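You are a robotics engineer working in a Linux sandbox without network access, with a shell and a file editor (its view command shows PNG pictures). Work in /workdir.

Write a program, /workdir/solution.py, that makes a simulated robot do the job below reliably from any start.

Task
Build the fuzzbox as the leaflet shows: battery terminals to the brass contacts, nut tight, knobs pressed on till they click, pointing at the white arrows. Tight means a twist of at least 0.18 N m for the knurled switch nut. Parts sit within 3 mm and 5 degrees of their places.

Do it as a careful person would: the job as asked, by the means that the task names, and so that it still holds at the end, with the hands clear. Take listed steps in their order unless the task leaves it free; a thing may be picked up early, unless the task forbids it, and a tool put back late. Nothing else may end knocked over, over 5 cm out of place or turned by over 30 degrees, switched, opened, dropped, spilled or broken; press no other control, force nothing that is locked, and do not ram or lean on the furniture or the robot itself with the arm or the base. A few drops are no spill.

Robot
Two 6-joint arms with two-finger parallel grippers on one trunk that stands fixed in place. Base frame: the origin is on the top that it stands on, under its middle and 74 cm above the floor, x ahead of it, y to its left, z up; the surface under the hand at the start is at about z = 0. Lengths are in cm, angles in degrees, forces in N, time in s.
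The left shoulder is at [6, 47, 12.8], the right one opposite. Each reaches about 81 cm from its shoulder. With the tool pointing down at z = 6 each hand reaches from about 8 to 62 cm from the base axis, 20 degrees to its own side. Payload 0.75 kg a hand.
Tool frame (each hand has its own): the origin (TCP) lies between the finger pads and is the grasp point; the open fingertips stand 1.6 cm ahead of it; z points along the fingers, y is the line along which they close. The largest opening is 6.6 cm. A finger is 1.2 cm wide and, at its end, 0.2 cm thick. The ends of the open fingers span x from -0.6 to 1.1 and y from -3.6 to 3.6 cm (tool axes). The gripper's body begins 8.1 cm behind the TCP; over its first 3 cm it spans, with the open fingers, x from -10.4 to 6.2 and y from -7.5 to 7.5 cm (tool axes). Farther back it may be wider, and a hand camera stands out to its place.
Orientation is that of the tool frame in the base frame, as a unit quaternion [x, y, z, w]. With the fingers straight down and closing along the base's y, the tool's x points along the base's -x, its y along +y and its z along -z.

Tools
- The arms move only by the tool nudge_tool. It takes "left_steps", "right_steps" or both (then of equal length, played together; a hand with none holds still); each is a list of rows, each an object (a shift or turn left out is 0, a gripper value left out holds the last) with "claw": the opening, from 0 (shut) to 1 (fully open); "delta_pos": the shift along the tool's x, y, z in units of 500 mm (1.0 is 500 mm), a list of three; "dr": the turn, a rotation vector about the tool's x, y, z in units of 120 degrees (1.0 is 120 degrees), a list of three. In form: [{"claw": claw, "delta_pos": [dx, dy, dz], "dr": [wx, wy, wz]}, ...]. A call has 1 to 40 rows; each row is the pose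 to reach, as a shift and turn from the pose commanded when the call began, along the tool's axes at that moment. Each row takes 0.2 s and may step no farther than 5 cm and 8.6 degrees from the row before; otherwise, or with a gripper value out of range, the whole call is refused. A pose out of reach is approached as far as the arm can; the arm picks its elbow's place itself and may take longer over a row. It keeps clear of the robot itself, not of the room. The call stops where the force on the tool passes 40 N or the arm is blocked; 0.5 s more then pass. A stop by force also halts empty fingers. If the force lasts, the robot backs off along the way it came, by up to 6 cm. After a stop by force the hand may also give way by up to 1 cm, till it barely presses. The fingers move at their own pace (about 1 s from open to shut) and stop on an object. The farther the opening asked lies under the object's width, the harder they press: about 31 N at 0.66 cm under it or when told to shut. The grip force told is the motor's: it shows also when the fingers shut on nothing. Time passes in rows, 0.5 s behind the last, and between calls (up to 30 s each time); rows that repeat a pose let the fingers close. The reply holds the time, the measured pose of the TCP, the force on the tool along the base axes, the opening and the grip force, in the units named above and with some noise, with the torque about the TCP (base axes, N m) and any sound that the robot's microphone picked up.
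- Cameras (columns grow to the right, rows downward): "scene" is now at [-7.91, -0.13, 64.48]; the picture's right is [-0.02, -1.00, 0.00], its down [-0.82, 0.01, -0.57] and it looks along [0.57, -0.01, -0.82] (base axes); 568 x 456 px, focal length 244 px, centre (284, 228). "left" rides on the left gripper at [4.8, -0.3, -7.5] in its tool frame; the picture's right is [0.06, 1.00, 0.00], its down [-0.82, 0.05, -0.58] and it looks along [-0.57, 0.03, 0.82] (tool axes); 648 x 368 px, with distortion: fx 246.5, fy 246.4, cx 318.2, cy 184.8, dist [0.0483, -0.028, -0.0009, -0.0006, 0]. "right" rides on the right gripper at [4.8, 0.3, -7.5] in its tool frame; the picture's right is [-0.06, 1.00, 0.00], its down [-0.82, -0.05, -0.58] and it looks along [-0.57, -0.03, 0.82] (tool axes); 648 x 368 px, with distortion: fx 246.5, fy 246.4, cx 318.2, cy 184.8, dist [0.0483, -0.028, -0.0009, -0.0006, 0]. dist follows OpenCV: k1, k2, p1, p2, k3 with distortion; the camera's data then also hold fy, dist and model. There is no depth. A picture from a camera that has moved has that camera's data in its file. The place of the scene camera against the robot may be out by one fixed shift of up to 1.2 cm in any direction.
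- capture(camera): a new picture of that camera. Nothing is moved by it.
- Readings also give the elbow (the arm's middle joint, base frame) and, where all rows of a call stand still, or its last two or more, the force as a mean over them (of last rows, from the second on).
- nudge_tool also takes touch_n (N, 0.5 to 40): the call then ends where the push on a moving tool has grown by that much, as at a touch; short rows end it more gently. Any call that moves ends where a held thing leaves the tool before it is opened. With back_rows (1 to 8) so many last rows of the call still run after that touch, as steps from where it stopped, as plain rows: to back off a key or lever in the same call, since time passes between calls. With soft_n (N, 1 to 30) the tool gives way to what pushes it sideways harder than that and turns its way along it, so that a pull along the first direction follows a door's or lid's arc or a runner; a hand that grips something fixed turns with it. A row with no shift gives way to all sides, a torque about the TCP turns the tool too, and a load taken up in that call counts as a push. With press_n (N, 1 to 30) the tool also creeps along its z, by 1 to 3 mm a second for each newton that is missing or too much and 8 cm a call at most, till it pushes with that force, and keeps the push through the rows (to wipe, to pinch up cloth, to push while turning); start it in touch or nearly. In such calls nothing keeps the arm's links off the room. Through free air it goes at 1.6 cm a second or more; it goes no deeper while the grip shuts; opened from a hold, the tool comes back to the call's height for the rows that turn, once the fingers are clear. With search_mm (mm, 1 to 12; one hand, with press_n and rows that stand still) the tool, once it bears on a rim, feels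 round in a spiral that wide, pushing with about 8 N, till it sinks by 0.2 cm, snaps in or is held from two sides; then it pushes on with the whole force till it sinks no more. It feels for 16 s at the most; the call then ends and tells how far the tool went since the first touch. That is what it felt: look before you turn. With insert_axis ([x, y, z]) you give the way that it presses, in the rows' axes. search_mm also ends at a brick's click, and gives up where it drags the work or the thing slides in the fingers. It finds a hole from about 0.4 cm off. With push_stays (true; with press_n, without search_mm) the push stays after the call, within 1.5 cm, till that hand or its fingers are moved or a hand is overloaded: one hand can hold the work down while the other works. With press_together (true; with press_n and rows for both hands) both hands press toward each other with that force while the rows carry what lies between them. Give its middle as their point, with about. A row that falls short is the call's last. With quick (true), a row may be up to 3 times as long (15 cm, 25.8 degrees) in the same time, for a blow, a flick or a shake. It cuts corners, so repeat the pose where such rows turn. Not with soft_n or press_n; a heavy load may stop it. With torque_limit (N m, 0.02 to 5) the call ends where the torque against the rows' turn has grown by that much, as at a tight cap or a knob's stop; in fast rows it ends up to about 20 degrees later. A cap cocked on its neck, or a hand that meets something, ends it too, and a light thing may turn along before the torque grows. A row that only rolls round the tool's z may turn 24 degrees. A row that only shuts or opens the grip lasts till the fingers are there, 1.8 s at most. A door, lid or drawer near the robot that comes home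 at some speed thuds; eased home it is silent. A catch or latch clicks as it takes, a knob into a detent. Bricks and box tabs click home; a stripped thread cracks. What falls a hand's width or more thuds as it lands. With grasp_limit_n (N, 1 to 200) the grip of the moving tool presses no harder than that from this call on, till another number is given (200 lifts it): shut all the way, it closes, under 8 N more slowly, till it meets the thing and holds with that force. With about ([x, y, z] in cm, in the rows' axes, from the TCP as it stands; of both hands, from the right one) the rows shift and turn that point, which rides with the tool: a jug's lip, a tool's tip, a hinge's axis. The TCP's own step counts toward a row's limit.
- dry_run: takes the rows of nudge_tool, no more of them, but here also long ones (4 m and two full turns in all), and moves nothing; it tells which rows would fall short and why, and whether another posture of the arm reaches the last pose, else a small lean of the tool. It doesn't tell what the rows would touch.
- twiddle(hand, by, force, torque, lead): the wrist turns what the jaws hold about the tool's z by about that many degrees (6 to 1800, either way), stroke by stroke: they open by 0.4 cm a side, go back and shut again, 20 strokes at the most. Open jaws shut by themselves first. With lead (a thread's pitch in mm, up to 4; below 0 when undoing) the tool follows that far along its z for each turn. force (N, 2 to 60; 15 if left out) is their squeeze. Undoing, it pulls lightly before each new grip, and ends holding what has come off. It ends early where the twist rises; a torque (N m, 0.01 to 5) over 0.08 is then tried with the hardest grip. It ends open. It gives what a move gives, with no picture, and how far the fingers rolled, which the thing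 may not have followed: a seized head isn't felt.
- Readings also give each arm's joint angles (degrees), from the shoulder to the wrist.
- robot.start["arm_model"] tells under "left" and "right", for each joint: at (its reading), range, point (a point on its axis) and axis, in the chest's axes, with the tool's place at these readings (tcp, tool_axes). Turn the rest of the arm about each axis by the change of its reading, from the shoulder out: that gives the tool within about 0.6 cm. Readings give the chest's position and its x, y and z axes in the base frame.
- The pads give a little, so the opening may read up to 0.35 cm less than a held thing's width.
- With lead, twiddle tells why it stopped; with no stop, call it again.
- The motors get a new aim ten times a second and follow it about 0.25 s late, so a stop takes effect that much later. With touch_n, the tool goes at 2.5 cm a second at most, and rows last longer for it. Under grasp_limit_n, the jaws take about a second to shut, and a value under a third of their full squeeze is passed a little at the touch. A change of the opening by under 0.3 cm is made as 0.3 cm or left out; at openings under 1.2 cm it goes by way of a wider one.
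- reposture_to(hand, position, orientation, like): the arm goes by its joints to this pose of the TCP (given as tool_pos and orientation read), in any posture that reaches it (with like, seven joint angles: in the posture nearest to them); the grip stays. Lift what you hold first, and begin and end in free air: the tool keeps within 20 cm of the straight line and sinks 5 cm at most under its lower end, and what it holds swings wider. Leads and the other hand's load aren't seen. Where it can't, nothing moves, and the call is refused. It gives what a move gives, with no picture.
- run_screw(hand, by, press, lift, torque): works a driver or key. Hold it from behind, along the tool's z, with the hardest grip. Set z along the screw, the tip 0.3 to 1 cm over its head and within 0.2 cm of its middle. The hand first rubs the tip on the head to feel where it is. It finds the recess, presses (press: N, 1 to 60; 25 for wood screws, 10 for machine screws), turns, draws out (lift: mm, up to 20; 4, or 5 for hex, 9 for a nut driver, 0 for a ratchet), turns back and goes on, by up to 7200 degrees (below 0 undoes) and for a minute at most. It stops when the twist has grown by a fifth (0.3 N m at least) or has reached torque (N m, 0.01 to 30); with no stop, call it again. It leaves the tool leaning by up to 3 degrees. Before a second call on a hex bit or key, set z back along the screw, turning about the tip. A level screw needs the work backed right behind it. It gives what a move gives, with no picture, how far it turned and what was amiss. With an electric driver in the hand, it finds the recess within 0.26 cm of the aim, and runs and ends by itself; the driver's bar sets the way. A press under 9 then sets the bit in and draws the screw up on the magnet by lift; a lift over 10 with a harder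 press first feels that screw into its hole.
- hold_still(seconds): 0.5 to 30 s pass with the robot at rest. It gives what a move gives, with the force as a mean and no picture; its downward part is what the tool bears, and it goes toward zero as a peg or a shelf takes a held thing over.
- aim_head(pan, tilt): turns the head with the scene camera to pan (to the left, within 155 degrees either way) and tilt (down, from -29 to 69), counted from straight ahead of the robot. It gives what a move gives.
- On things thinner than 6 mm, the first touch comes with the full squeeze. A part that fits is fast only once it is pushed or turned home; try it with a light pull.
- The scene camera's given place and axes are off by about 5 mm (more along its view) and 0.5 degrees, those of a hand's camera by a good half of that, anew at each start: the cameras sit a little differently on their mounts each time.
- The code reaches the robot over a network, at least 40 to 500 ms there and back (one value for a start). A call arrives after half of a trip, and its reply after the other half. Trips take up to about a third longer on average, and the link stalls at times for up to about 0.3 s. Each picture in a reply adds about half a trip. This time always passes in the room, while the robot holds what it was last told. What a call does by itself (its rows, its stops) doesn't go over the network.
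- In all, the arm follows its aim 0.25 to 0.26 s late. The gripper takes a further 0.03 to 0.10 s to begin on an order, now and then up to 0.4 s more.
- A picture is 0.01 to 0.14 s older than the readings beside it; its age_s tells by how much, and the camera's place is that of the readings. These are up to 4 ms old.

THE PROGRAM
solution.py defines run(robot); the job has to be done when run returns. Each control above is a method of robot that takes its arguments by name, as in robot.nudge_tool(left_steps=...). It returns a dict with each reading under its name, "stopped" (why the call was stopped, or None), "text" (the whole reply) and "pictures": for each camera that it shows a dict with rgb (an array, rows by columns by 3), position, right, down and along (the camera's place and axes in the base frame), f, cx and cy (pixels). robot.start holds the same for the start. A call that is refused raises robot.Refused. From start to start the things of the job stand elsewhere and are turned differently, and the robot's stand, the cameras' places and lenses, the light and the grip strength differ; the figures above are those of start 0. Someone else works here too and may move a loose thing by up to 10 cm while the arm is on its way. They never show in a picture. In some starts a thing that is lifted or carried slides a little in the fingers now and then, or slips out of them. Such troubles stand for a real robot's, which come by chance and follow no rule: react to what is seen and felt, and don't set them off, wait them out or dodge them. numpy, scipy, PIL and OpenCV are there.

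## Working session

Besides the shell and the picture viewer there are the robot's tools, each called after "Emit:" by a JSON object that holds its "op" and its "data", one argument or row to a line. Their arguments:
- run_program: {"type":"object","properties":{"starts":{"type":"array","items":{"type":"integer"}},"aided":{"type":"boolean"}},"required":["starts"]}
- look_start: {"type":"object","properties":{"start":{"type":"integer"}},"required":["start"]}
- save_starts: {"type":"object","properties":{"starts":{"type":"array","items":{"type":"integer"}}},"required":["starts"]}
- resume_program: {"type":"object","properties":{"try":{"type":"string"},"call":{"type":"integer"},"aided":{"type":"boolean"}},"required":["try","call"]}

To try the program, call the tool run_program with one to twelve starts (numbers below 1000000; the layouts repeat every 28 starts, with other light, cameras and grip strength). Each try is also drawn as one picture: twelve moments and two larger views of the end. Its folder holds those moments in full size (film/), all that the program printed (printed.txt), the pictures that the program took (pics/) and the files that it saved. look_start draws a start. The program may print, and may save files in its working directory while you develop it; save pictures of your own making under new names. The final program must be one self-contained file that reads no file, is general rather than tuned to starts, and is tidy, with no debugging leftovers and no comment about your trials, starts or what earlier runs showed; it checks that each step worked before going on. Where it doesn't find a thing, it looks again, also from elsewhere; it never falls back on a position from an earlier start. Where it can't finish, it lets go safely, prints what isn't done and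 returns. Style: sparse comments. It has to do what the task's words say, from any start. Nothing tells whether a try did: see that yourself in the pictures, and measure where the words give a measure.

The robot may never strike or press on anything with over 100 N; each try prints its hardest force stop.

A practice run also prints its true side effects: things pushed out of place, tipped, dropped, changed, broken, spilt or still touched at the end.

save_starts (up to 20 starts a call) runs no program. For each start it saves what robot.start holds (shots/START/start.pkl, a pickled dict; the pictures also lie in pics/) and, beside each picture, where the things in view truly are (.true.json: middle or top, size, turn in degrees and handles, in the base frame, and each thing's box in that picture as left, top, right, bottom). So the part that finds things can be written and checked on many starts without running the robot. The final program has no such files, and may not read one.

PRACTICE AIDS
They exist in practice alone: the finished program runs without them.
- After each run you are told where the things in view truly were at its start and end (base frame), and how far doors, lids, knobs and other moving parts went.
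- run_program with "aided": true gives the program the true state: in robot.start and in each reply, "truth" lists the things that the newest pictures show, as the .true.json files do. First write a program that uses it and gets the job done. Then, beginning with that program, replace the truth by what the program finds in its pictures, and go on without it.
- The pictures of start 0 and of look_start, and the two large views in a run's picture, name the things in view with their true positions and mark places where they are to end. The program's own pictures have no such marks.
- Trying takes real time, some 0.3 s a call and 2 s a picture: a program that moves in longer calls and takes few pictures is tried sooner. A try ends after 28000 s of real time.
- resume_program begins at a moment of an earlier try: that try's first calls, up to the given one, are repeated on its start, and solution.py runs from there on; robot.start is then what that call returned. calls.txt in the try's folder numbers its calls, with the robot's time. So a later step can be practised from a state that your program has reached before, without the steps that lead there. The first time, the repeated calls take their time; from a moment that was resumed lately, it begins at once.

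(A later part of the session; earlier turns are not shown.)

```bash
cd /workdir; cat src/1_geom.py src/2_models.py src/4_belief.py
```

```text
"""Builds the fuzzbox: battery, circuit board, cover, switch nut and three knobs.

Lengths are in cm and angles in degrees. Parts are found by colour, then measured by fitting the
edges of small solid models to the hand cameras' pictures. One Kalman filter holds the parts' poses
and the errors of the arms and cameras, so that every picture also calibrates the robot.
"""
from functools import partial

import cv2
import numpy as np
from scipy.spatial.transform import Rotation

RAD = np.pi / 180


class Trouble(Exception):
    pass


# ---------------------------------------------------------------- poses

def rot(v):
    return Rotation.from_rotvec(v, degrees=True).as_matrix()


def rotvec(R):
    return Rotation.from_matrix(R).as_rotvec(degrees=True)


def pose(p=(0, 0, 0), R=np.eye(3)):
    T = np.eye(4)
    T[:3, 3], T[:3, :3] = p, R
    return T


def flat(x=0, y=0, z=0, yaw=0):
    return pose((x, y, z), rot([0, 0, yaw]))


def hand_down(p, yaw, pitch=0):
    """Tool pose with the fingers down; at yaw 0 the camera is on the robot's side."""
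    return pose(p, rot([0, 0, yaw]) @ rot([0, 180 - pitch, 0]))


def raised(T, height):
    return pose((0, 0, height)) @ T


def inv(T):
    return pose(-T[:3, :3].T @ T[:3, 3], T[:3, :3].T)


def apply(T, points):
    return np.asarray(points, float) @ T[:3, :3].T + T[:3, 3]


def bump(T, step):
    return T @ pose(step[:3], rot(step[3:]))


def gap(A, B):
    """The step, in the axes of A, that bumps A to B."""
    D = inv(A) @ B
    return np.r_[D[:3, 3], rotvec(D[:3, :3])]


def adjoint(T):
    """Turns a small step of T's parent frame into the step that T makes in its own axes."""
    R, p = T[:3, :3], T[:3, 3]
    A = np.zeros((6, 6))
    A[:3, :3] = A[3:, 3:] = R.T
    A[:3, 3:] = R.T @ np.cross(p, np.eye(3)) * RAD
    return A


def heading(T):
    return np.arctan2(T[1, 0], T[0, 0]) / RAD


def tilt(T):
    return np.arccos(np.clip(T[2, 2], -1, 1)) / RAD


def wrap(angle):
    return (angle + 180) % 360 - 180


def norm(v):
    return np.linalg.norm(v, axis=-1)


def unit(v):
    return v / np.maximum(norm(v), 1e-9)[..., None]


def spread(*sigmas):
    return np.diag(np.square(sigmas, dtype=float))


# ---------------------------------------------------------------- solid models

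def tone(rgb):
    """Log brightness and two log colour ratios: a colour cast only shifts them."""
    r, g, b = np.moveaxis(np.log(np.asarray(rgb, np.float32) + 12), -1, 0)
    return np.stack([(r + g + b) / 3, r - b, g - (r + b) / 2], -1)


# typical colour, spread of brightness, spread of hue
PAINTS = {
    "any": ((128, 128, 128), 9, 9),
    "mat": ((72, 105, 138), .3, .08),
    "wood": ((190, 160, 120), .35, .1),
    "plate": ((150, 138, 132), .6, .08),
    "black": ((33, 31, 32), .35, .2),
    "blue": ((30, 42, 110), .4, .15),
    "brass": ((160, 115, 40), .6, .15),
    "steel": ((130, 125, 122), 1.2, .2),
    "tin": ((140, 125, 112), .5, .1),
    "mirror": ((128, 128, 128), 9, 9),
    "green": ((25, 78, 35), .35, .15),
    "orange": ((235, 115, 40), .3, .15),
    "yellow": ((225, 200, 55), .35, .15),
    "white": ((235, 230, 225), .2, .08),
    "finger": ((40, 36, 35), .35, 2),
    "light": ((140, 140, 140), .4, 2),
}
PAINT = {name: i for i, name in enumerate(PAINTS)}
TONE = tone([colour for colour, _, _ in PAINTS.values()])
TONE_VAR = np.square([(light, hue, .7 * hue) for _, light, hue in PAINTS.values()])


def line_points(ends):
    points, tangents = [], []
    for a, b in ends:
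        n = int(norm(b - a) / .16 + .513) + 1
        points.append(a + (b - a) * ((np.arange(n) + .5) / n)[:, None])
        tangents.append(np.tile(unit(b - a), (n, 1)))
    return np.vstack(points), np.vstack(tangents)


class Solid:
    """A convex body between two level polygons, both given anticlockwise."""

    def __init__(self, paint, low, high, edges=True):
        self.paint, self.edges = PAINT[paint], edges
        self.low, self.high = low, high = np.array(low, float), np.array(high, float)
        self.z = low[0, 2], high[0, 2]
        self.thin = self.z[1] - self.z[0] < .05
        sides = unit(np.cross(np.roll(low, -1, 0) - low, high - low))
        self.normals = np.vstack([sides, [0, 0, 1], [0, 0, -1]])
        self.offsets = np.r_[(sides * low).sum(1), self.z[1], -self.z[0]]
        self.points, self.tangents = self.rims()

    def rims(self):
        ends = list(zip(self.high, np.roll(self.high, -1, 0)))
        if not self.thin:
            ends += [*zip(self.low, np.roll(self.low, -1, 0)), *zip(self.low, self.high)]
        return line_points(ends)

    def outline(self, eye):
        return self.points, self.tangents


class Cone(Solid):
    def __init__(self, paint, x, y, r0, r1, z0, z1, edges=True):
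        self.axis, self.radii = np.array([x, y], float), (r0, r1)
        angles = np.linspace(0, 2 * np.pi, 24 if r0 > .6 else 14, endpoint=False)
        grow = 2 / (1 + np.cos(angles[1] / 2))
        super().__init__(paint, self.ring(grow * r0, z0, angles), self.ring(grow * r1, z1, angles), edges)

    def ring(self, r, z, angles):
        return np.c_[self.axis + r * np.c_[np.cos(angles), np.sin(angles)], np.full(len(angles), z)]

    def rims(self):
        points, tangents = [], []
        for r, z in list(zip(self.radii, self.z))[int(self.thin):]:
            angles = np.linspace(0, 2 * np.pi, int(r * 41.3) + 6, endpoint=False)
            points.append(self.ring(r, z, angles))
            tangents.append(np.c_[-np.sin(angles), np.cos(angles), 0 * angles])
        return np.vstack(points), np.vstack(tangents)

    def outline(self, eye):
        if self.thin:
            return self.points, self.tangents
        (r0, r1), (z0, z1), away = self.radii, self.z, eye[:2] - self.axis
        cosine = (r0 + (r1 - r0) * (eye[2] - z0) / (z1 - z0)) / max(norm(away), 1e-6)
        angles = np.arctan2(away[1], away[0]) + np.array([1, -1]) * np.arccos(np.clip(cosine, -1, 1))
        points, tangents = line_points(zip(self.ring(r0, z0, angles), self.ring(r1, z1, angles)))
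        return np.vstack([self.points, points]), np.vstack([self.tangents, tangents])


def oblong(x0, x1, y0, y1, z):
    (x0, x1), (y0, y1) = sorted((x0, x1)), sorted((y0, y1))
    return [(x0, y0, z), (x1, y0, z), (x1, y1, z), (x0, y1, z)]


def box(paint, x0, x1, y0, y1, z0, z1, edges=True):
    return Solid(paint, oblong(x0, x1, y0, y1, z0), oblong(x0, x1, y0, y1, z1), edges)


def decal(paint, corners, z):
    return Solid(paint, [(x, y, z) for x, y in corners], [(x, y, z + .005) for x, y in corners])


# Each part has its origin under its middle. On the base, +x is the switch's end and +y the arrows' side.
PLATE_TOP, POST_TOP, PIN_TOP, BUTTON_TOP, COVER_HEIGHT = .3, 2.12, 3.12, 5.63, 3.4
SHAFTS, SWITCH = (-5.6, -2.2, 1.2), 5.6
BOARD_X, BATTERY_X = -1.9, -2.47
THREAD = .58


def base_model():
    model = [box("mat", -8, 8, -2.9, 2.9, 0, PLATE_TOP - .02, edges=False),
             box("plate", -8, 8, -2.9, 2.9, PLATE_TOP - .02, PLATE_TOP),
             box("blue", SWITCH - .87, SWITCH + .87, -.87, .87, PLATE_TOP, 3.375),
             Cone("steel", SWITCH, 0, .6, .6, 3.375, 4.65),
             Cone("steel", SWITCH, 0, .4, .4, 4.65, 5.15),
             Cone("steel", SWITCH, 0, .5, .5, 5.15, BUTTON_TOP - .12),
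             Cone("steel", SWITCH, 0, .5, .35, BUTTON_TOP - .12, BUTTON_TOP),
             box("black", .03, .3, -1.67, 1.67, PLATE_TOP, 1.11),
             box("black", -5.28, -5, -1.41, 1.41, PLATE_TOP, 1.59)]
    for side in (1, -1):
        model += [box("black", -1.06, .3, side * 1.41, side * 1.67, PLATE_TOP, 1.11),
                  box("black", -5.28, -3.91, side * 1.41, side * 1.67, PLATE_TOP, 1.11),
                  box("brass", -5.45, -5.01, side * .17, side * 1.1, .69, 2)]
        for end in (1, -1):
            model += [Cone("any", BOARD_X + end * 4.9, side * 1.6, .42, .42, PLATE_TOP, POST_TOP, edges=False),
                      box("any", end * 7.1, end * 7.7, side * 2, side * 2.6, PLATE_TOP, .8, edges=False)]
        model.append(Cone("any", BOARD_X + side * 4.9, 1.6, .22, .15, POST_TOP, PIN_TOP, edges=False))
    return model


def battery_model():
    return [box("yellow", -2.05, 2.4, -1.3, 1.3, 0, 1.67),
            Solid("yellow", oblong(-2.05, 2.4, -1.3, 1.3, 1.67), oblong(-1.97, 2.32, -1.22, 1.22, 1.75)),
            box("black", -1.97, -.68, -1.24, 1.24, 1.75, 1.755),
            box("any", -2.4, -2.05, -1, 1, .45, 1.3, edges=False),
            box("any", -.5, 2.05, -1.05, 1.05, 1.75, 1.755, edges=False)]


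def board_model():
    model = [box("green", -5.5, 5.5, -2.2, 2.2, 0, .16)]
    for x in np.subtract(SHAFTS, BOARD_X):
        model += [Cone("any", x, 0, .8, .8, .16, 1.14, edges=False),
                  Cone("tin", x, 0, .8, .8, 1.14, 1.17),
                  Cone("brass", x, 0, .4, .4, 1.17, 1.67),
                  Cone("steel", x, 0, .29, .29, 1.67, 2.55),
                  Cone("steel", x, 0, .29, .15, 2.55, 2.9)]
    return model + [Cone("any", x, -.85, .3, .3, .16, 1, edges=False) for x in (-2, 1.45, 4.7)]


def cover_model():
    top, shoulder = COVER_HEIGHT, COVER_HEIGHT - .15
    model = [box("orange", -8, 8, -2.9, 2.9, 0, shoulder),
             Solid("orange", oblong(-8, 8, -2.9, 2.9, shoulder), oblong(-7.85, 7.85, -2.75, 2.75, top)),
             Cone("any", SWITCH, 0, .65, .65, top, top + .005, edges=False)]
    for x in SHAFTS:
        model += [Cone("any", x, 0, .48, .48, top, top + .005, edges=False),
                  decal("white", [(x, 1.2), (x + .48, 2.25), (x - .48, 2.25)], top)]
    return model


def nut_model():
    return [Cone("any", 0, 0, 1.32, 1.32, 0, 1.19, edges=False),
            Cone("mirror", 0, 0, 1.33, 1.33, 1.19, 1.2),
            Cone("any", 0, 0, .645, .645, 1.2, 1.205)]


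def knob_model():
    return [Cone("black", 0, 0, 1, .89, 0, 1.7), box("white", -.115, .115, 0, .92, 1.7, 1.71)]


def finger_section(side, opening, z):
    """Corners of a finger's cross section at height z of the tool frame."""
    x0, x1, y0, y1 = np.array([-.127, .866, -.025, .1]) + (1.7 - z) * np.array([-.362, .224, .102, .39])
    return oblong(x0, x1, side * (opening / 2 + y0), side * (opening / 2 + y1), z)


def fingers_model(opening):
    model = [box("light", -90, 90, -90, 90, 30, 31, edges=False)]
    for side in (1, -1):
        model += [Solid("finger", finger_section(side, opening, -1.4), finger_section(side, opening, 1.7)),
                  box("any", -3, 4, side * (opening / 2 - .2), side * (opening / 2 + 3), -5, -1.3, edges=False)]
    return model


def cast(scene, eye, rays):
    """Distance to, and paint of, the first solid along each ray."""
    nearest, paint = np.full(len(rays), np.inf), np.zeros(len(rays), int)
    for model, T in scene:
        origin, directions = apply(inv(T), eye), (rays @ T[:3, :3]).T
        for solid in model:
            slope = solid.normals @ directions
            t = (solid.offsets - solid.normals @ origin)[:, None] / np.where(abs(slope) < 1e-9, 1e-9, slope)
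            enter, leave = np.where(slope < 0, t, -np.inf).max(0), np.where(slope < 0, np.inf, t).min(0)
            hit = (enter < leave) & (enter > 0) & (enter < nearest)
            nearest[hit], paint[hit] = enter[hit], solid.paint
    return nearest, paint


# ---------------------------------------------------------------- estimation

FULLY_OPEN = 6.6


class Frame:
    """A pose with its derivative by the filter's state."""

    def __init__(self, T, slope):
        self.T, self.slope = T, slope

    def __matmul__(self, other):
        return Frame(self.T @ other.T, adjoint(other.T) @ self.slope + other.slope)

    def inverse(self):
        T = inv(self.T)
        return Frame(T, -adjoint(T) @ self.slope)


class Belief:
    SIZE = 120
    MODEL_ERROR = spread(.015, .015, .03, .15, .15, .1)

    def __init__(self):
        self.x, self.P, self.used = np.zeros(self.SIZE), np.zeros((self.SIZE, self.SIZE)), 0

    def add(self, covariance):
        slot = slice(self.used, self.used + 6)
        self.used += 6
        self.reset(slot, covariance)
        return slot

    def reset(self, slot, covariance):
        self.x[slot], self.P[slot], self.P[:, slot] = 0, 0, 0
        self.P[slot, slot] = covariance

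    def fade(self, slot, keep, sigmas):
        self.x[slot] *= keep
        self.P[slot] *= keep[:, None]
        self.P[:, slot] *= keep
        self.P[slot, slot] += np.diag((1 - keep ** 2) * sigmas ** 2)

    def frame(self, T, slot):
        return Frame(bump(T, self.x[slot]), np.eye(self.SIZE)[slot])

    def covariance(self, frame):
        return frame.slope @ self.P @ frame.slope.T + spread(.004, .004, .004, .03, .03, .03)

    def update(self, frame, step, info):
        """Takes in a fit that moved a frame by step, with the information that its picture gave."""
        S = self.covariance(frame)
        soften = np.linalg.inv(np.eye(6) + info @ self.MODEL_ERROR)
        pull, info = soften @ (info @ step + np.linalg.solve(S, step)), soften @ info
        cross = self.P @ frame.slope.T
        gain = cross @ np.linalg.inv(np.eye(6) + info @ S)
        self.x += gain @ pull
        self.P -= gain @ info @ cross.T
        self.P = (self.P + self.P.T) / 2


class Part:
    """A thing whose pose is kept against its parent: the room, a hand or the base."""

    def __init__(self, belief, name, model, size, grip=None, seat=None, entry=0.):
        """grip: where the pads take it; seat: its place on the base; entry: how far above that it can first catch."""
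        self.belief, self.name, self.model, self.size = belief, name, model, np.array(size, float)
        self.grip, self.seat, self.entry = grip, seat, entry
        self.round, self.long = size[0] == size[1], size[0] > 10
        self.opening = min(FULLY_OPEN, size[1] + 1.3)
        self.origin, self.mounted = None, False
        self.slot, self.parent, self.local = belief.add(np.zeros((6, 6))), None, None

    def put(self, local, covariance, parent=None):
        self.parent, self.local = parent, local
        self.belief.reset(self.slot, covariance)

    def loosen(self, covariance):
        self.belief.P[self.slot, self.slot] += covariance

    def frame(self):
        own = self.belief.frame(self.local, self.slot)
        return own if self.parent is None else self.parent.frame() @ own

    @property
    def T(self):
        return self.frame().T

    @property
    def relative(self):
        return bump(self.local, self.belief.x[self.slot])

    def corners(self):
        x, y, z = self.size
        return apply(self.T, oblong(-x / 2, x / 2, -y / 2, y / 2, 0) + oblong(-x / 2, x / 2, -y / 2, y / 2, z))

    def distance(self, points):
        local = apply(inv(self.T), points) - [0, 0, self.size[2] / 2]
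        if self.round:
            local[:, 0], local[:, 1] = norm(local[:, :2]), 0
        outside = abs(local) - self.size / 2
        return norm(np.maximum(outside, 0)) + np.minimum(outside.max(1), 0)
```

```bash
cd /workdir; cat src/3_vision.py src/3b_plan.py; cat tmp/p1.py; for f in dev/build.py dev/cp.py dev/rec.py dev/hooks.py dev/full.py dev/d.py dev/show.py dev/refit.py; do echo "## $f"; cat $f; done; ls; ls tries 2>/dev/null | tail
```

```text
# ---------------------------------------------------------------- pictures

def sample(image, uv):
    grid = uv.astype(np.float32).reshape(len(uv), -1, 2)
    values = cv2.remap(image, grid[..., 0], grid[..., 1], cv2.INTER_LINEAR, borderMode=cv2.BORDER_REPLICATE)
    return values.reshape(*uv.shape[:-1], -1)


def fill_hull(mask, uv):
    cv2.fillConvexPoly(mask, cv2.convexHull(np.round(uv).astype(np.int32)), 1)


def camera_pose(picture):
    axes = np.array([picture["right"], picture["down"], picture["along"]]).T
    return pose(picture["position"], Rotation.from_matrix(axes).as_matrix())


class View:
    def __init__(self, picture):
        self.image = picture["rgb"].astype(np.float32)
        self.tone = tone(cv2.GaussianBlur(self.image, (0, 0), .7))
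        self.focal = np.array([picture["f"], picture.get("fy", picture["f"])])
        self.centre = np.array([picture["cx"], picture["cy"]])
        self.distortion = np.array(picture.get("dist", np.zeros(5)), float)
        self.T = camera_pose(picture)
        self.free = np.ones(self.image.shape[:2], bool)

    def pixels(self, points):
        u, v = np.moveaxis(points[..., :2] / np.maximum(points[..., 2:], .3), -1, 0)
        k1, k2, p1, p2, k3 = self.distortion
        r2 = np.minimum(u * u + v * v, 3)
        radial = 1 + r2 * (k1 + r2 * (k2 + r2 * k3))
        return self.centre + self.focal * np.stack([u * radial + 2 * p1 * u * v + p2 * (r2 + 2 * u * u),
                                                    v * radial + 2 * p2 * u * v + p1 * (r2 + 2 * v * v)], -1)

    def project(self, points):
        return self.pixels(apply(inv(self.T), points))

    def rays(self, uv):
        K = np.array([[self.focal[0], 0, self.centre[0]], [0, self.focal[1], self.centre[1]], [0, 0, 1]])
        xy = cv2.undistortPoints(np.array(uv, float).reshape(-1, 1, 2), K, self.distortion).reshape(-1, 2)
        return np.c_[xy, np.ones(len(xy))] @ self.T[:3, :3].T

    def on_level(self, uv, z):
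        rays = self.rays(uv)
        return self.T[:3, 3] + rays * (z - self.T[2, 3]) / np.minimum(rays[:, 2:], -1e-3)

    def shows(self, uv):
        size = np.array(self.free.shape[::-1])
        i = np.clip(np.round(uv).astype(int), 0, size - 1)
        return ((uv > 3) & (uv < size - 4)).all(-1) & self.free[i[..., 1], i[..., 0]]

    def hide_fingers(self, hand, opening):
        mask = np.zeros(self.free.shape, np.uint8)
        for side in (1, -1):
            wedge = finger_section(side, opening, 1.7) + finger_section(side, opening, -4.6)
            root = [(x, side * y, z) for x, z in ((1.8, -2.4), (-2.4, -4.6)) for y in (opening / 2 + .7, 12)]
            for corners in (wedge, root):
                fill_hull(mask, self.project(apply(hand, corners)))
        self.free = cv2.dilate(mask, np.ones((9, 9), np.uint8)) == 0


class Edges:
    """The edge points of a model that a view should show, with the colour step across each."""

    def __init__(self, view, model, T, others, spacing=2.5):
        eye, to_camera = view.T[:3, 3], inv(view.T) @ T
        solids = [solid for solid in model if solid.edges]
        outlines = [solid.outline(apply(inv(T), eye)) for solid in solids]
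        points, tangents = (np.vstack(column) for column in zip(*outlines))
        own = np.repeat([solid.paint for solid in solids], [len(p) for p, _ in outlines])
        seen = apply(to_camera, points)
        uv = view.pixels(seen)
        along = view.pixels(seen + .01 * tangents @ to_camera[:3, :3].T) - uv
        index = np.flatnonzero((seen[:, 2] > 2) & view.shows(uv) & (norm(along) * seen[:, 2] > .002 * view.focal[0]))

        world = apply(T, points[index])
        depth, rays = norm(world - eye), unit(world - eye)
        across = unit(np.cross(rays, tangents[index] @ T[:3, :3].T))
        probes = rays + np.array([-2.4, -.6, .6, 2.4])[:, None, None] / view.focal[0] * across
        hit, paint = (a.reshape(4, -1) for a in cast([(model, T), *others], eye, probes.reshape(-1, 3)))
        paint[np.isinf(hit)] = PAINT["mat"]
        a, b, nearest = paint[1], paint[2], hit[1:3].min(0)
        step = TONE[b] - TONE[a]
        weights = step / (TONE_VAR[a] + TONE_VAR[b])
        contrast = (weights * step).sum(1)
        shiny = (a == PAINT["mirror"]) != (b == PAINT["mirror"])
        keep = np.flatnonzero((paint[0] == a) & (paint[3] == b) & ((contrast > 1.4) | shiny) & (abs(nearest - depth) < .3)
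                              & ((a == own[index]) | (b == own[index])))
        cells = np.round(uv[index[keep]] / spacing).astype(int) @ [1, 1000] + (a[keep] * 30 + b[keep]) * 10 ** 6
        keep = keep[np.unique(cells, return_index=True)[1]]

        self.view, self.index = view, index[keep]
        self.points, self.uv = points[self.index], uv[self.index]
        self.weights, self.shiny = weights[keep] / np.maximum(contrast[keep, None], 1), shiny[keep]
        normals = unit(along[self.index] @ [[0, 1], [-1, 0]])
        outward = ((view.project(world[keep] + .01 * across[keep]) - self.uv) * normals).sum(1)
        self.normals = normals * np.sign(outward)[:, None]

    def rise(self, steps):
        """How much of the expected colour step there is; at a mirror's rim any step counts."""
        return np.where(self.shiny[:, None], 1.2 * norm(steps), (steps * self.weights[:, None]).sum(2))

    def profiles(self, image, uv, reach):
        offsets = np.arange(-reach, reach + .25, .5)
        line = uv[:, None] + offsets[:, None] * self.normals[:, None]
        sideways = (self.normals @ [[0, 1], [-1, 0]])[:, None]
        return offsets, sum(sample(image, line + k * sideways) for k in (-1, 0, 1)) / 3

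    def measure(self, reach):
        """How far along its normal each edge lies in the picture, and whether it is there at all."""
        offsets, tones = self.profiles(self.view.tone, self.uv, reach + 1.5)
        rise, offsets = self.rise(tones[:, 6:] - tones[:, :-6]), offsets[3:-3]
        peaks = np.zeros_like(rise)
        peaks[:, 1:-1] = rise[:, 1:-1] * (rise[:, 1:-1] >= rise[:, :-2]) * (rise[:, 1:-1] > rise[:, 2:])
        best = np.argmax(np.minimum(peaks, .9) * np.exp(-.5 * (offsets / reach) ** 2), 1)
        shift = offsets[best]
        for _ in range(2):
            _, colours = self.profiles(self.view.image, self.uv + shift[:, None] * self.normals, 2.25)
            before = colours[:, :2].mean(1)
            jump = colours[:, -2:].mean(1) - before
            past = ((colours.mean(1) - before) * jump).sum(1) / np.maximum((jump * jump).sum(1), 1)
            shift = shift + np.clip(5 * (.5 - past), -1, 1)
        clear = (peaks[np.arange(len(best)), best] > .2) & (norm(jump) > 10)
        return shift, clear & self.view.shows(self.uv + shift[:, None] * self.normals)

    def linearise(self, T):
        to_camera = inv(self.view.T) @ T
        seen = apply(to_camera, self.points)
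        uv = self.view.pixels(seen)
        slope = np.stack([((self.view.pixels(seen + .01 * axis) - uv) * self.normals).sum(1) / .01
                          for axis in to_camera[:3, :3].T], 1)
        return ((uv - self.uv) * self.normals).sum(1), np.c_[slope, np.cross(self.points, slope) * RAD]


class Fit:
    """The pose of a model that best fits a view's edges and a prior pose with covariance."""

    def __init__(self, view, model, prior, covariance, others=(), turns=None):
        self.T, self.info = prior, np.zeros((6, 6))
        self.expected = self.count = self.share = self.surprise = 0
        stiffness = np.linalg.inv(covariance)
        edges = Edges(view, model, prior, others, spacing=5)
        if len(edges.uv) < 6:
            return
        slope = edges.linearise(prior)[1]
        doubt = np.sqrt(np.percentile(((slope @ covariance) * slope).sum(1), 80))
        if turns is None:
            step = min(10, 5 / RAD / (np.ptp(edges.uv, axis=0).max() / 2))
            count = int(2.5 * np.sqrt(covariance[5, 5]) / step + .5)
            turns = step * np.arange(-count, count + 1)
        if doubt > 1.5 or len(turns) > 1:
            self.search(view, model, others, stiffness, np.clip(3 * doubt, 8, 90), turns)
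        for reach in (6, 4, 2.5, 2.5):
            edges = Edges(view, model, self.T, others)
            if len(edges.uv) < 8:
                return
            shift, clear = edges.measure(reach)
            for scale in np.maximum(1.3 * reach / np.array([1, 2, 3, 3]), 1.7):
                now, slope = edges.linearise(self.T)
                miss = shift - now
                weight = clear * np.maximum(1 - (miss / scale) ** 2, 0) ** 2
                weight *= 4 / max(1, weight.sum() / 40)
                info = slope.T @ (slope * weight[:, None])
                pull = slope.T @ (weight * miss) - stiffness @ gap(prior, self.T)
                self.T = bump(self.T, np.linalg.solve(info + stiffness, pull))
        self.edges, self.found, self.info = edges, clear & (abs(miss) < 1.2), info
        self.expected, self.count, self.share = len(self.found), self.found.sum(), self.found.mean()
        step = gap(prior, self.T)
        self.surprise = np.sqrt(step @ stiffness @ step)

    def search(self, view, model, others, stiffness, reach, turns):
        steps = 2. * np.arange(-(reach // 2), reach // 2 + 1)
        shifts = np.stack(np.meshgrid(steps, steps), -1).reshape(-1, 2)
        soft, prior, best = cv2.GaussianBlur(view.tone, (0, 0), 1), self.T, -1
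        for turn in turns:
            T = prior @ flat(yaw=turn)
            edges = Edges(view, model, T, others, spacing=5)
            if len(edges.uv) < 6:
                continue
            uv, across = edges.uv[:, None] + shifts, 2 * edges.normals[:, None]
            rise = edges.rise(sample(soft, uv + across) - sample(soft, uv - across))
            score = (np.clip(rise, -.1, .6) * view.shows(uv)).mean(0) * (1 - .15 * (norm(shifts) / reach) ** 2)
            if score.max() > best:
                best, slope = score.max(), edges.linearise(T)[1]
                weighted = slope.T * 4 / len(slope)
                pull = weighted @ edges.normals @ shifts[score.argmax()]
                self.T = bump(T, np.linalg.solve(weighted @ slope + stiffness, pull))


class Plan:
    """A view laid out as seen from above, in which things are told apart by colour and size."""

    CELL, CORNER, SHAPE = .2, np.array([2., -46.]), (300, 480)

    def __init__(self, view, level):
        cells = np.moveaxis(np.indices(self.SHAPE), 0, -1)
        points = np.dstack([self.CORNER + self.CELL * cells, np.full(self.SHAPE, level)])
        seen = apply(inv(view.T), points)
        uv = view.pixels(seen)
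        self.shown = view.shows(uv) & (seen[..., 2] > .5 * norm(seen))
        tones = tone(cv2.GaussianBlur(sample(view.image, uv), (0, 0), .6))
        bluish = self.shown & (tones[..., 1] < -.2) & (tones[..., 2] < .2) & (tones[..., 0] > 3.8)
        if bluish.sum() > 500:
            tones += TONE[PAINT["mat"]] - np.median(tones[bluish], 0)
        self.light, self.warm, self.green = np.moveaxis(tones, -1, 0)
        matted = self.shown & (abs(self.warm - TONE[PAINT["mat"], 1]) < .24) & (abs(self.green - .05) < .14)
        self.mat = np.zeros(self.SHAPE, np.uint8)
        pieces = [piece for piece in self.pieces(matted, 5) if len(piece) > 1000]
        if pieces:
            fill_hull(self.mat, np.vstack(pieces)[:, ::-1])
        around = cv2.medianBlur(np.clip(40 * self.light, 0, 255).astype(np.uint8), 41) / 40
        self.light = self.light - around
        self.dark = (self.light < -.4) & (self.warm > -.45)
        self.odd = (cv2.erode(self.mat, np.ones((5, 5), np.uint8)) > 0) & (~matted | self.dark)

    @staticmethod
    def pieces(mask, least_width=2, join=1):
        mask = cv2.morphologyEx(mask.astype(np.uint8), cv2.MORPH_CLOSE, np.ones((join, join), np.uint8))
        count, labels = cv2.connectedComponents(cv2.morphologyEx(mask, cv2.MORPH_OPEN, np.ones((least_width,) * 2)))
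        return [np.argwhere(labels == i) for i in range(1, count)]

    def patches(self, name):
        coloured = {"cover": (self.warm > .9) & (self.green < .27),
                    "battery": (self.warm > .4) & (self.green > .28),
                    "circuit board": (self.warm < .3) & (self.green > .35)}
        if name in coloured:
            return self.pieces(coloured[name] & self.shown, 3, 7)
        taken = np.zeros(self.SHAPE, np.uint8)
        for other in coloured:
            for cells in self.patches(other):
                if len(cells) > 100:
                    fill_hull(taken, cells[:, ::-1])
        mask = self.odd | self.dark & (name == "knob")
        return self.pieces(mask & self.shown & (cv2.dilate(taken, np.ones((7, 7), np.uint8)) == 0), 4, 5)

    def spots(self, name, far_edge=np.inf):
        """Middle and long direction of each patch that may be the named thing, likeliest first."""
        area, spots = {"base": 100, "cover": 110, "circuit board": 45, "battery": 10, "nut": 8, "knob": 4}[name], []
        for cells in self.patches(name):
            xy = self.CORNER + self.CELL * cells
            middle, (width, length), angle = cv2.minAreaRect(xy.astype(np.float32))
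            misfit = abs(np.log(len(cells) * self.CELL ** 2 / area))
            if name in ("nut", "knob"):
                at = tuple(cells.T)
                misfit += max(0, abs(np.log((length + .2) / (width + .2))) - .4) + .6 * (1 - self.mat[at].mean())
                misfit += 2 * (np.median(self.warm[at]) > .3)
                misfit += .8 * ((np.percentile(self.light[at], 20) < -.27) != (name == "knob"))
            if misfit < 1.3 and middle[0] < far_edge:
                spots.append((misfit, np.array(middle), angle + 90 * (length > width)))
        return [spot[1:] for spot in sorted(spots, key=lambda spot: spot[0])]

    def far_edge(self):
        return self.CORNER[0] + self.CELL * np.flatnonzero(self.mat.sum(1) > 50).max(initial=0)


import sys; sys.path.insert(0,'/workdir/dev')
from refit import *
def slant(view,T):
    along,across=np.linspace(.15,.8,14),np.linspace(-.34,.34,35)
    total=0
    for _ in range(3):
        grid=np.stack(np.broadcast_arrays(across,along[:,None],1.72),-1)
        uv=view.project(apply(T@flat(yaw=total),grid))
        white=sample(view.image,uv).min(2)
        white=np.maximum(white-(.35*white.max(1,keepdims=True)+.65*np.percentile(white,20)),0)
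        ok=(white.sum(1)>.5*np.median(white.sum(1)))
        mid=(white@across)/np.maximum(white.sum(1),1e-6)
        k,c=np.polyfit(along[ok],mid[ok],1)
        T=T@flat(yaw=total)@pose((c,0,0))@flat(yaw=-total); total-=np.arctan(k)/RAD
    return total,np.std(mid[ok]-k*along[ok]-c),ok.sum()
for run,truth,init in (('22:4',(-3,0,0),(-65,86,-95)),('22:5',(-1,-3,-1),(-99,178,84))):
    L=load(run)
    for n in sorted({f['n'] for f in L if f.get('kind')=='fit' and f['part']=='knob'}):
        v,notes=getview(L,n); f=[f for f in notes if f['part']=='knob'][-1]; v.T=f['cam']
        T=f['cam']@f['rel']; base=notes[-1]['base']; i=f['idx']-5
        if f['parent']=='base' or norm((inv(base)@T)[:3,3]-(SHAFTS[i],0,3.8))<.4:
            T2=base@flat(SHAFTS[i],0,3.8); v.T=notes[-1]['cam']
            print(run,n,i,f['parent'],'fit %.1f'%wrap(heading(T)-heading(base)),'line %.1f %.3f %d'%slant(v,T2),'truth',truth[i],' others',['%.1f'%slant(v,base@flat(SHAFTS[k],0,3.8))[0] for k in range(i)])
        elif f['parent'] is None: print(run,n,i,'mat fit %.1f'%wrap(heading(T)-init[i]),'line %.1f'%wrap(heading(T)+slant(v,T)[0]-init[i]))
        else: print(run,n,i,'   held: line-fit %.1f'%slant(v,T)[0],'yaw in hand %.1f'%(heading(inv(f['hand'])@T@flat(yaw=slant(v,T)[0]))),(inv(f['hand'])@T)[:3,2])
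## dev/build.py
import glob,sys
src=''.join(open(f).read() for f in sorted(glob.glob('/workdir/src/[0-9]*.py')))
open('/workdir/dev/sol.py','w').write(src)
tail=sys.argv[1:]; extra=''
if tail:
    resume=None
    if ':' in tail[-1]:
        n,name=tail.pop().split(':'); resume=glob.glob(f'/workdir/runs/{int(n):03d}_*/cp_{name}.pkl')[0]
    extra=f'\nRESUME={resume!r}\n'+''.join('\n\n'+open(f'/workdir/dev/{t}.py').read() for t in ['rec','hooks','cp']+tail)
open('/workdir/solution.py','w').write(src.rstrip()+'\n'+extra)
compile(src+extra,'solution.py','exec')
## dev/cp.py
def checkpoint(j,name):
    rb=j.robot; j.robot=None
    for a in j.arms: a.robot=None
    d=dict(belief=j.belief.__dict__,job={k:v for k,v in j.__dict__.items() if isinstance(v,(np.ndarray,float,int,bool))},busy=getattr(j.busy,'side',None),
      arms=[{k:v for k,v in a.__dict__.items() if k not in('belief','robot')} for a in j.arms],
      parts=[({k:v for k,v in p.__dict__.items() if k not in('belief','parent','model')},getattr(p.parent,'side',None if p.parent is None else 'base')) for p in j.parts],start=j._start,n=rb.n)
    _pk.dump(d,open(f'cp_{name}.pkl','wb')); j.robot=rb
    for a in j.arms: a.robot=rb
    print('CHECKPOINT',name,'call',rb.n,'base',j.base.T[:3,3],'%.1f'%heading(j.base.T))
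def restore(robot,path):
    d=_pk.load(open(path,'rb')); now=robot.start; robot.start=d['start']; j=Job(robot); j._start=d['start']; robot.start=now
    j.belief.__dict__.update(d['belief']); j.__dict__.update(d['job']); w={'left':j.left,'right':j.right,'base':j.base,None:None}
    for a,s in zip(j.arms,d['arms']): a.__dict__.update(s)
    for p,(l,pa) in zip(j.parts,d['parts']): p.__dict__.update(l); p.parent=w[pa]
    j.busy=w[d['busy']]; robot.n=d.get('n',28); _J.append(j); return j
def fresh(robot):
    j=Job(robot); j._start={**robot.start,'pictures':{k:{**p,'rgb':None} for k,p in robot.start['pictures'].items()}}; _J.append(j); return j
def short(r): return ' | '.join(l for l in r['text'].split('\n') if not l.startswith(('chest','head','left_elbow','right_elbow')))
## dev/rec.py
import pickle as _pk, time as _tm
class Rec:
    """dev only: records every call"""
    def __init__(s, robot):
        s._r=robot; s.start=robot.start; s.Refused=robot.Refused; s.log=[dict(name='start',args={},reply=s._pack(robot.start))]; s.n=0
    def _pack(s,r):
        r=dict(r); r['pictures']={k:{**p,'rgb':cv2.imencode('.png',p['rgb'])[1]} for k,p in r.get('pictures',{}).items()}
        return r
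    def __getattr__(s,name):
        if name.startswith('_'): raise AttributeError(name)
        def call(**k):
            s.n+=1
            r=getattr(s._r,name)(**k); s.log.append(dict(name=name,args=k,reply=s._pack(r),n=s.n)); s.last=r; return r
        return call
    def note(s,**k): s.log.append(dict(name='note',n=s.n,**k))
    def save(s): _pk.dump(s.log,open('log.pkl','wb'))
## dev/hooks.py
np.set_printoptions(precision=2,suppress=True,linewidth=200)
def _debug(self, view, part, fit, good):
    rb=self.robot
    print(f"  [{rb.n}] {view.arm.side} {part.name} {'ok ' if good else 'BAD'} n={fit.count}/{fit.expected} sh={fit.share:.2f} su={fit.surprise:.1f} {gap(part.T,fit.T)}")
    uv=view.project(apply(fit.T,fit.edges.points)) if hasattr(fit,'edges') else np.zeros((0,2))
    rb.note(kind='fit',part=part.name,idx=self.parts.index(part),side=view.arm.side,good=good,uv=uv.astype(np.float32),found=getattr(fit,'found',[]),rel=inv(view.T)@fit.T,prior=inv(view.T)@part.T,info=fit.info,q=view.arm.q,way=view.arm.way,cam=view.T,hand=view.arm.T,opening=view.arm.opening,parent=getattr(part.parent,'side',getattr(part.parent,'name',None)),base=self.base.T,count=fit.count,share=fit.share,surprise=fit.surprise,all=[None if p.local is None else p.T for p in self.parts])
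Bench.debug=_debug
Job.debug_miss=lambda self,part,miss: print('MISS',part.name,miss)
Job.stage=lambda self,name: checkpoint(self,name)
_J=[]
_move=Arm.move
def _mv(self,*stops,**k):
    q0,way0=self.q,self.way
    try: return _move(self,*stops,**k)
    finally:
        r=self.robot.last
        e=self.T[:3,3]-stops[-1][:3,3]; a=rotvec(self.T[:3,:3]@stops[-1][:3,:3].T); h=_J[-1].held_by(self) if _J else None
        off=_J[-1].offset(h) if h else None
        print(f"[{self.robot.n}] t={r.get('clock',0):.1f} {self.side[0].upper()}{'t' if k.get('touching') else 's' if k.get('sinking') else ' '} {stops[-1][:3,3]} y{wrap(heading(stops[-1])-180):.0f} err {e} {a.round(1)} f {self.force} w {self.opening}",f"off {off}" if h and norm(off[:3])<4 else '',r.get('stopped') or '',r.get('heard') or '')
        self.robot.note(kind='move',side=self.side,q0=q0,q=self.q,way0=way0,way=self.way,aim=self.solve(self.sent,self.q),err=np.r_[e,a],clock=r.get('clock'),force=self.force,trim=self.trim.copy(),opts=k)
Arm.move=_mv
def _wrapm(cls,name,fmt):
    f=getattr(cls,name)
    def g(self,*a,**k):
        r=f(self,*a,**k); print(fmt(self,a,k,r)); return r
    setattr(cls,name,g)
_wrapm(Arm,'grip',lambda s,a,k,r:f"[{s.robot.n}] {s.side[0].upper()} grip {a[0]:.1f} -> {s.opening} f {s.force} {s.robot.last.get('stopped') or ''} {s.robot.last.get('heard') or ''}")
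_wrapm(Arm,'roll',lambda s,a,k,r:f"[{s.robot.n}] {s.side[0].upper()} roll {a[0]:.0f} -> {s.wrist_roll(s.T):.0f} tw {s.twist} w {s.opening} z {s.T[2,3]:.2f} f {s.force} {r or ''} {s.robot.last.get('heard') or ''}")
_wrapm(Arm,'resync',lambda s,a,k,r:f"[{s.robot.n}] {s.side[0].upper()} RESYNC {s.T[:3,3]}")
_wrapm(Job,'lower',lambda s,a,k,r:f"LOWER {a[0].name} {r} aside {a[1][:2,3]} off {s.offset(a[0])}")
_wrapm(Job,'check_hold',lambda s,a,k,r:f"  hold {a[0].name} pad at {apply(inv(a[0].relative),PAD)-a[0].grip} up {a[0].relative[:3,2]}")
## dev/full.py
def run(robot):
    robot=Rec(robot); t0=_tm.process_time()
    try:
        j=restore(robot,RESUME) if RESUME else fresh(robot)
        j.build()
    except Exception:
        import traceback; print(traceback.format_exc())
    finally:
        robot.save(); print('cpu',_tm.process_time()-t0)
## dev/d.py
import sys,pickle,glob,json,os; sys.path.insert(0,'/workdir/dev')
from sol import *
from mont import mont
np.set_printoptions(precision=2,suppress=True,linewidth=200)
def unpack(r):
    r=dict(r); r['pictures']={k:{**p,'rgb':cv2.imdecode(p['rgb'],1)} for k,p in r.get('pictures',{}).items()}; return r
def rundir(n):
    n=str(n).split(':'); return sorted(glob.glob(f'/workdir/runs/{int(n[0]):03d}_start'+(n[1] if len(n)>1 else '*')))[0]
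def load(n): return pickle.load(open(rundir(n)+'/log.pkl','rb'))
def shot(s):
    return pickle.load(open(f'/workdir/shots/{s}/start.pkl','rb')), json.load(open(glob.glob(f'/workdir/shots/{s}/pics/*scene*.true.json')[0]))['things']
def bgr(v): return np.ascontiguousarray(v.image[...,::-1].astype(np.uint8))
## dev/show.py
import sys; sys.path.insert(0,'/workdir/dev')
from d import *
import argparse
a=argparse.ArgumentParser(); a.add_argument('run'); a.add_argument('n',nargs='+',type=int); a.add_argument('-c',type=int,default=2); a.add_argument('-s',type=float,default=1.); a.add_argument('-k',type=int,nargs=4); a.add_argument('-p',action='store_true'); a=a.parse_args()
L=load(a.run); ims=[]
for n in a.n:
    e=[e for e in L if e.get('n')==n and e['name']=='capture'][0]; im=list(unpack(e['reply'])['pictures'].values())[0]['rgb'][...,::-1]
    im=cv2.resize(np.ascontiguousarray(im),None,fx=a.s,fy=a.s,interpolation=cv2.INTER_CUBIC)
    for f in L:
        if f.get('n')==n and f.get('kind')=='fit' and not a.p:
            for p,h in zip(f['uv'],f['found']): cv2.circle(im,tuple(np.round(((p+.5)*a.s-.5)*16).astype(int)),10,(0,255,0) if h else (0,0,255),-1,cv2.LINE_AA,4)
    if a.k: im=im[int(a.k[1]*a.s):int(a.k[3]*a.s),int(a.k[0]*a.s):int(a.k[2]*a.s)].copy()
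    cv2.putText(im,str(n),(5,18),0,.6,(0,255,255),2); ims.append(im)
mont(ims,a.c)
## dev/refit.py
"""refit a part in logged captures: refit.py RUN part n..."""
from d import *
def getview(L,n):
    e=[e for e in L if e.get('n')==n and e['name']=='capture'][0]; v=View(list(unpack(e['reply'])['pictures'].values())[0])
    notes=[f for f in L if f.get('n')==n and f.get('kind')=='fit']; f=notes[-1]
    v.T=f['cam']; v.hide_fingers(f['hand'],f['opening']); return v,notes
MODELS={'nut':nut_model,'knob':knob_model,'cover':cover_model,'base':base_model,'battery':battery_model,'circuit board':board_model}
def draw(v,fits,s=2.6,k=(230,100,420,260),label=''):
    im=cv2.resize(bgr(v),None,fx=s,fy=s,interpolation=cv2.INTER_CUBIC)
    for fit in fits:
        if hasattr(fit,'edges'):
            for p,h in zip(v.project(apply(fit.T,fit.edges.points)),fit.found): cv2.circle(im,tuple(np.round(((p+.5)*s-.5)*16).astype(int)),14,(0,255,0) if h else (0,0,255),-1,cv2.LINE_AA,4)
    im=im[int(k[1]*s):int(k[3]*s),int(k[0]*s):int(k[2]*s)].copy(); cv2.putText(im,str(label),(5,18),0,.6,(0,255,255),2); return im
dev
pics
runs
shots
solution.py
src
src_old_ctx3
start0
tmp
```

```bash
cd /workdir; ls runs; ls runs/022_start4; cat shots/0/pics/*scene*.true.json | head -80
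```

```text
003_start4
004_start4
005_start4
006_start4
007_start4
008_start3
009_start4
010_start4
011_start4
012_start4
013_start4
014_start4
015_start4
016_start4
017_start4
018_start4
019_start4
020_start4
021_start4
022_start4
022_start5
calls.txt
cp_a.pkl
cp_bat.pkl
cp_cir.pkl
cp_cov.pkl
cp_k0.pkl
cp_k1.pkl
cp_k2.pkl
cp_nut.pkl
cp_tight.pkl
film
film.png
log.pkl
pics
printed.txt
solution.py
{"time_s": 0.0, "things": [{"name": "yellow pedal battery", "centre": [43.2, 20.1, 2.0], "size": [4.8, 2.6, 1.8], "yaw": 105.0, "tilt": 0, "foot_top_z": [1.1, 2.9], "box": [212, 205, 228, 216]}, {"name": "fuzz circuit board", "centre": [26.5, -17.0, 3.6], "size": [11.0, 4.4, 2.9], "yaw": -90.0, "tilt": 0, "foot_top_z": [2.1, 5.0], "box": [320, 244, 360, 258]}, {"name": "orange pedal cover", "centre": [16.6, 15.5, 2.4], "size": [16.0, 5.8, 3.4], "yaw": -64.0, "tilt": 7, "foot_top_z": [0.0, 4.8], "box": [190, 262, 256, 310]}, {"name": "knurled switch nut", "centre": [36.3, 12.4, 1.7], "size": [2.8, 2.8, 1.2], "yaw": -55.0, "tilt": 0, "foot_top_z": [1.1, 2.3], "box": [237, 223, 246, 231]}, {"name": "black pedal knob", "centre": [37.5, -2.0, 2.0], "size": [2.0, 2.0, 1.7], "yaw": -65.0, "tilt": 0, "foot_top_z": [1.1, 2.8], "box": [284, 219, 290, 227]}, {"name": "black pedal knob", "centre": [34.6, -7.4, 2.0], "size": [2.0, 2.0, 1.7], "yaw": 103.0, "tilt": 0, "foot_top_z": [1.1, 2.8], "box": [301, 226, 308, 234]}, {"name": "black pedal knob", "centre": [41.5, -15.0, 2.0], "size": [2.0, 2.0, 1.7], "yaw": -137.0, "tilt": 0, "foot_top_z": [1.1, 2.8], "box": [323, 208, 330, 216]}, {"name": "pedal base", "centre": [27.5, 4.0, 4.1], "size": [16.0, 5.8, 5.9], "yaw": -90.0, "tilt": 0, "foot_top_z": [1.1, 7.0], "box": [240, 240, 295, 261]}, {"name": "pedal parts board", "centre": [34.0, 4.0,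 1.1], "size": [62.0, 28.0, 2.1], "yaw": -90.0, "tilt": 0, "foot_top_z": [0.0, 2.1], "box": [157, 199, 377, 279]}, {"name": "fuzzbox leaflet", "centre": [59.8, -1.9, 13.3], "size": [42.0, 19.3, 26.5], "yaw": -90.0, "tilt": 0, "foot_top_z": [0.0, 26.5], "box": [216, 100, 350, 197]}, {"name": "teal t-shirt", "centre": [59.2, -34.8, 4.4], "corners": [[52.7, -49.5, 0.7], [67.6, -44.8, 0.2], [65.5, -27.2, 6.1], [50.2, -27.7, 0.3]], "top_z": 14.4, "own_corners": [[49.8, -35.6, 0.3], [60.2, -32.9, 0.2], [51.1, -47.6, 1.2], [52.3, -28.8, 0.1]], "lies_open": 0.12, "neck": [70.2, -38.0, 0.5], "box": [347, 143, 418, 196]}]}
```

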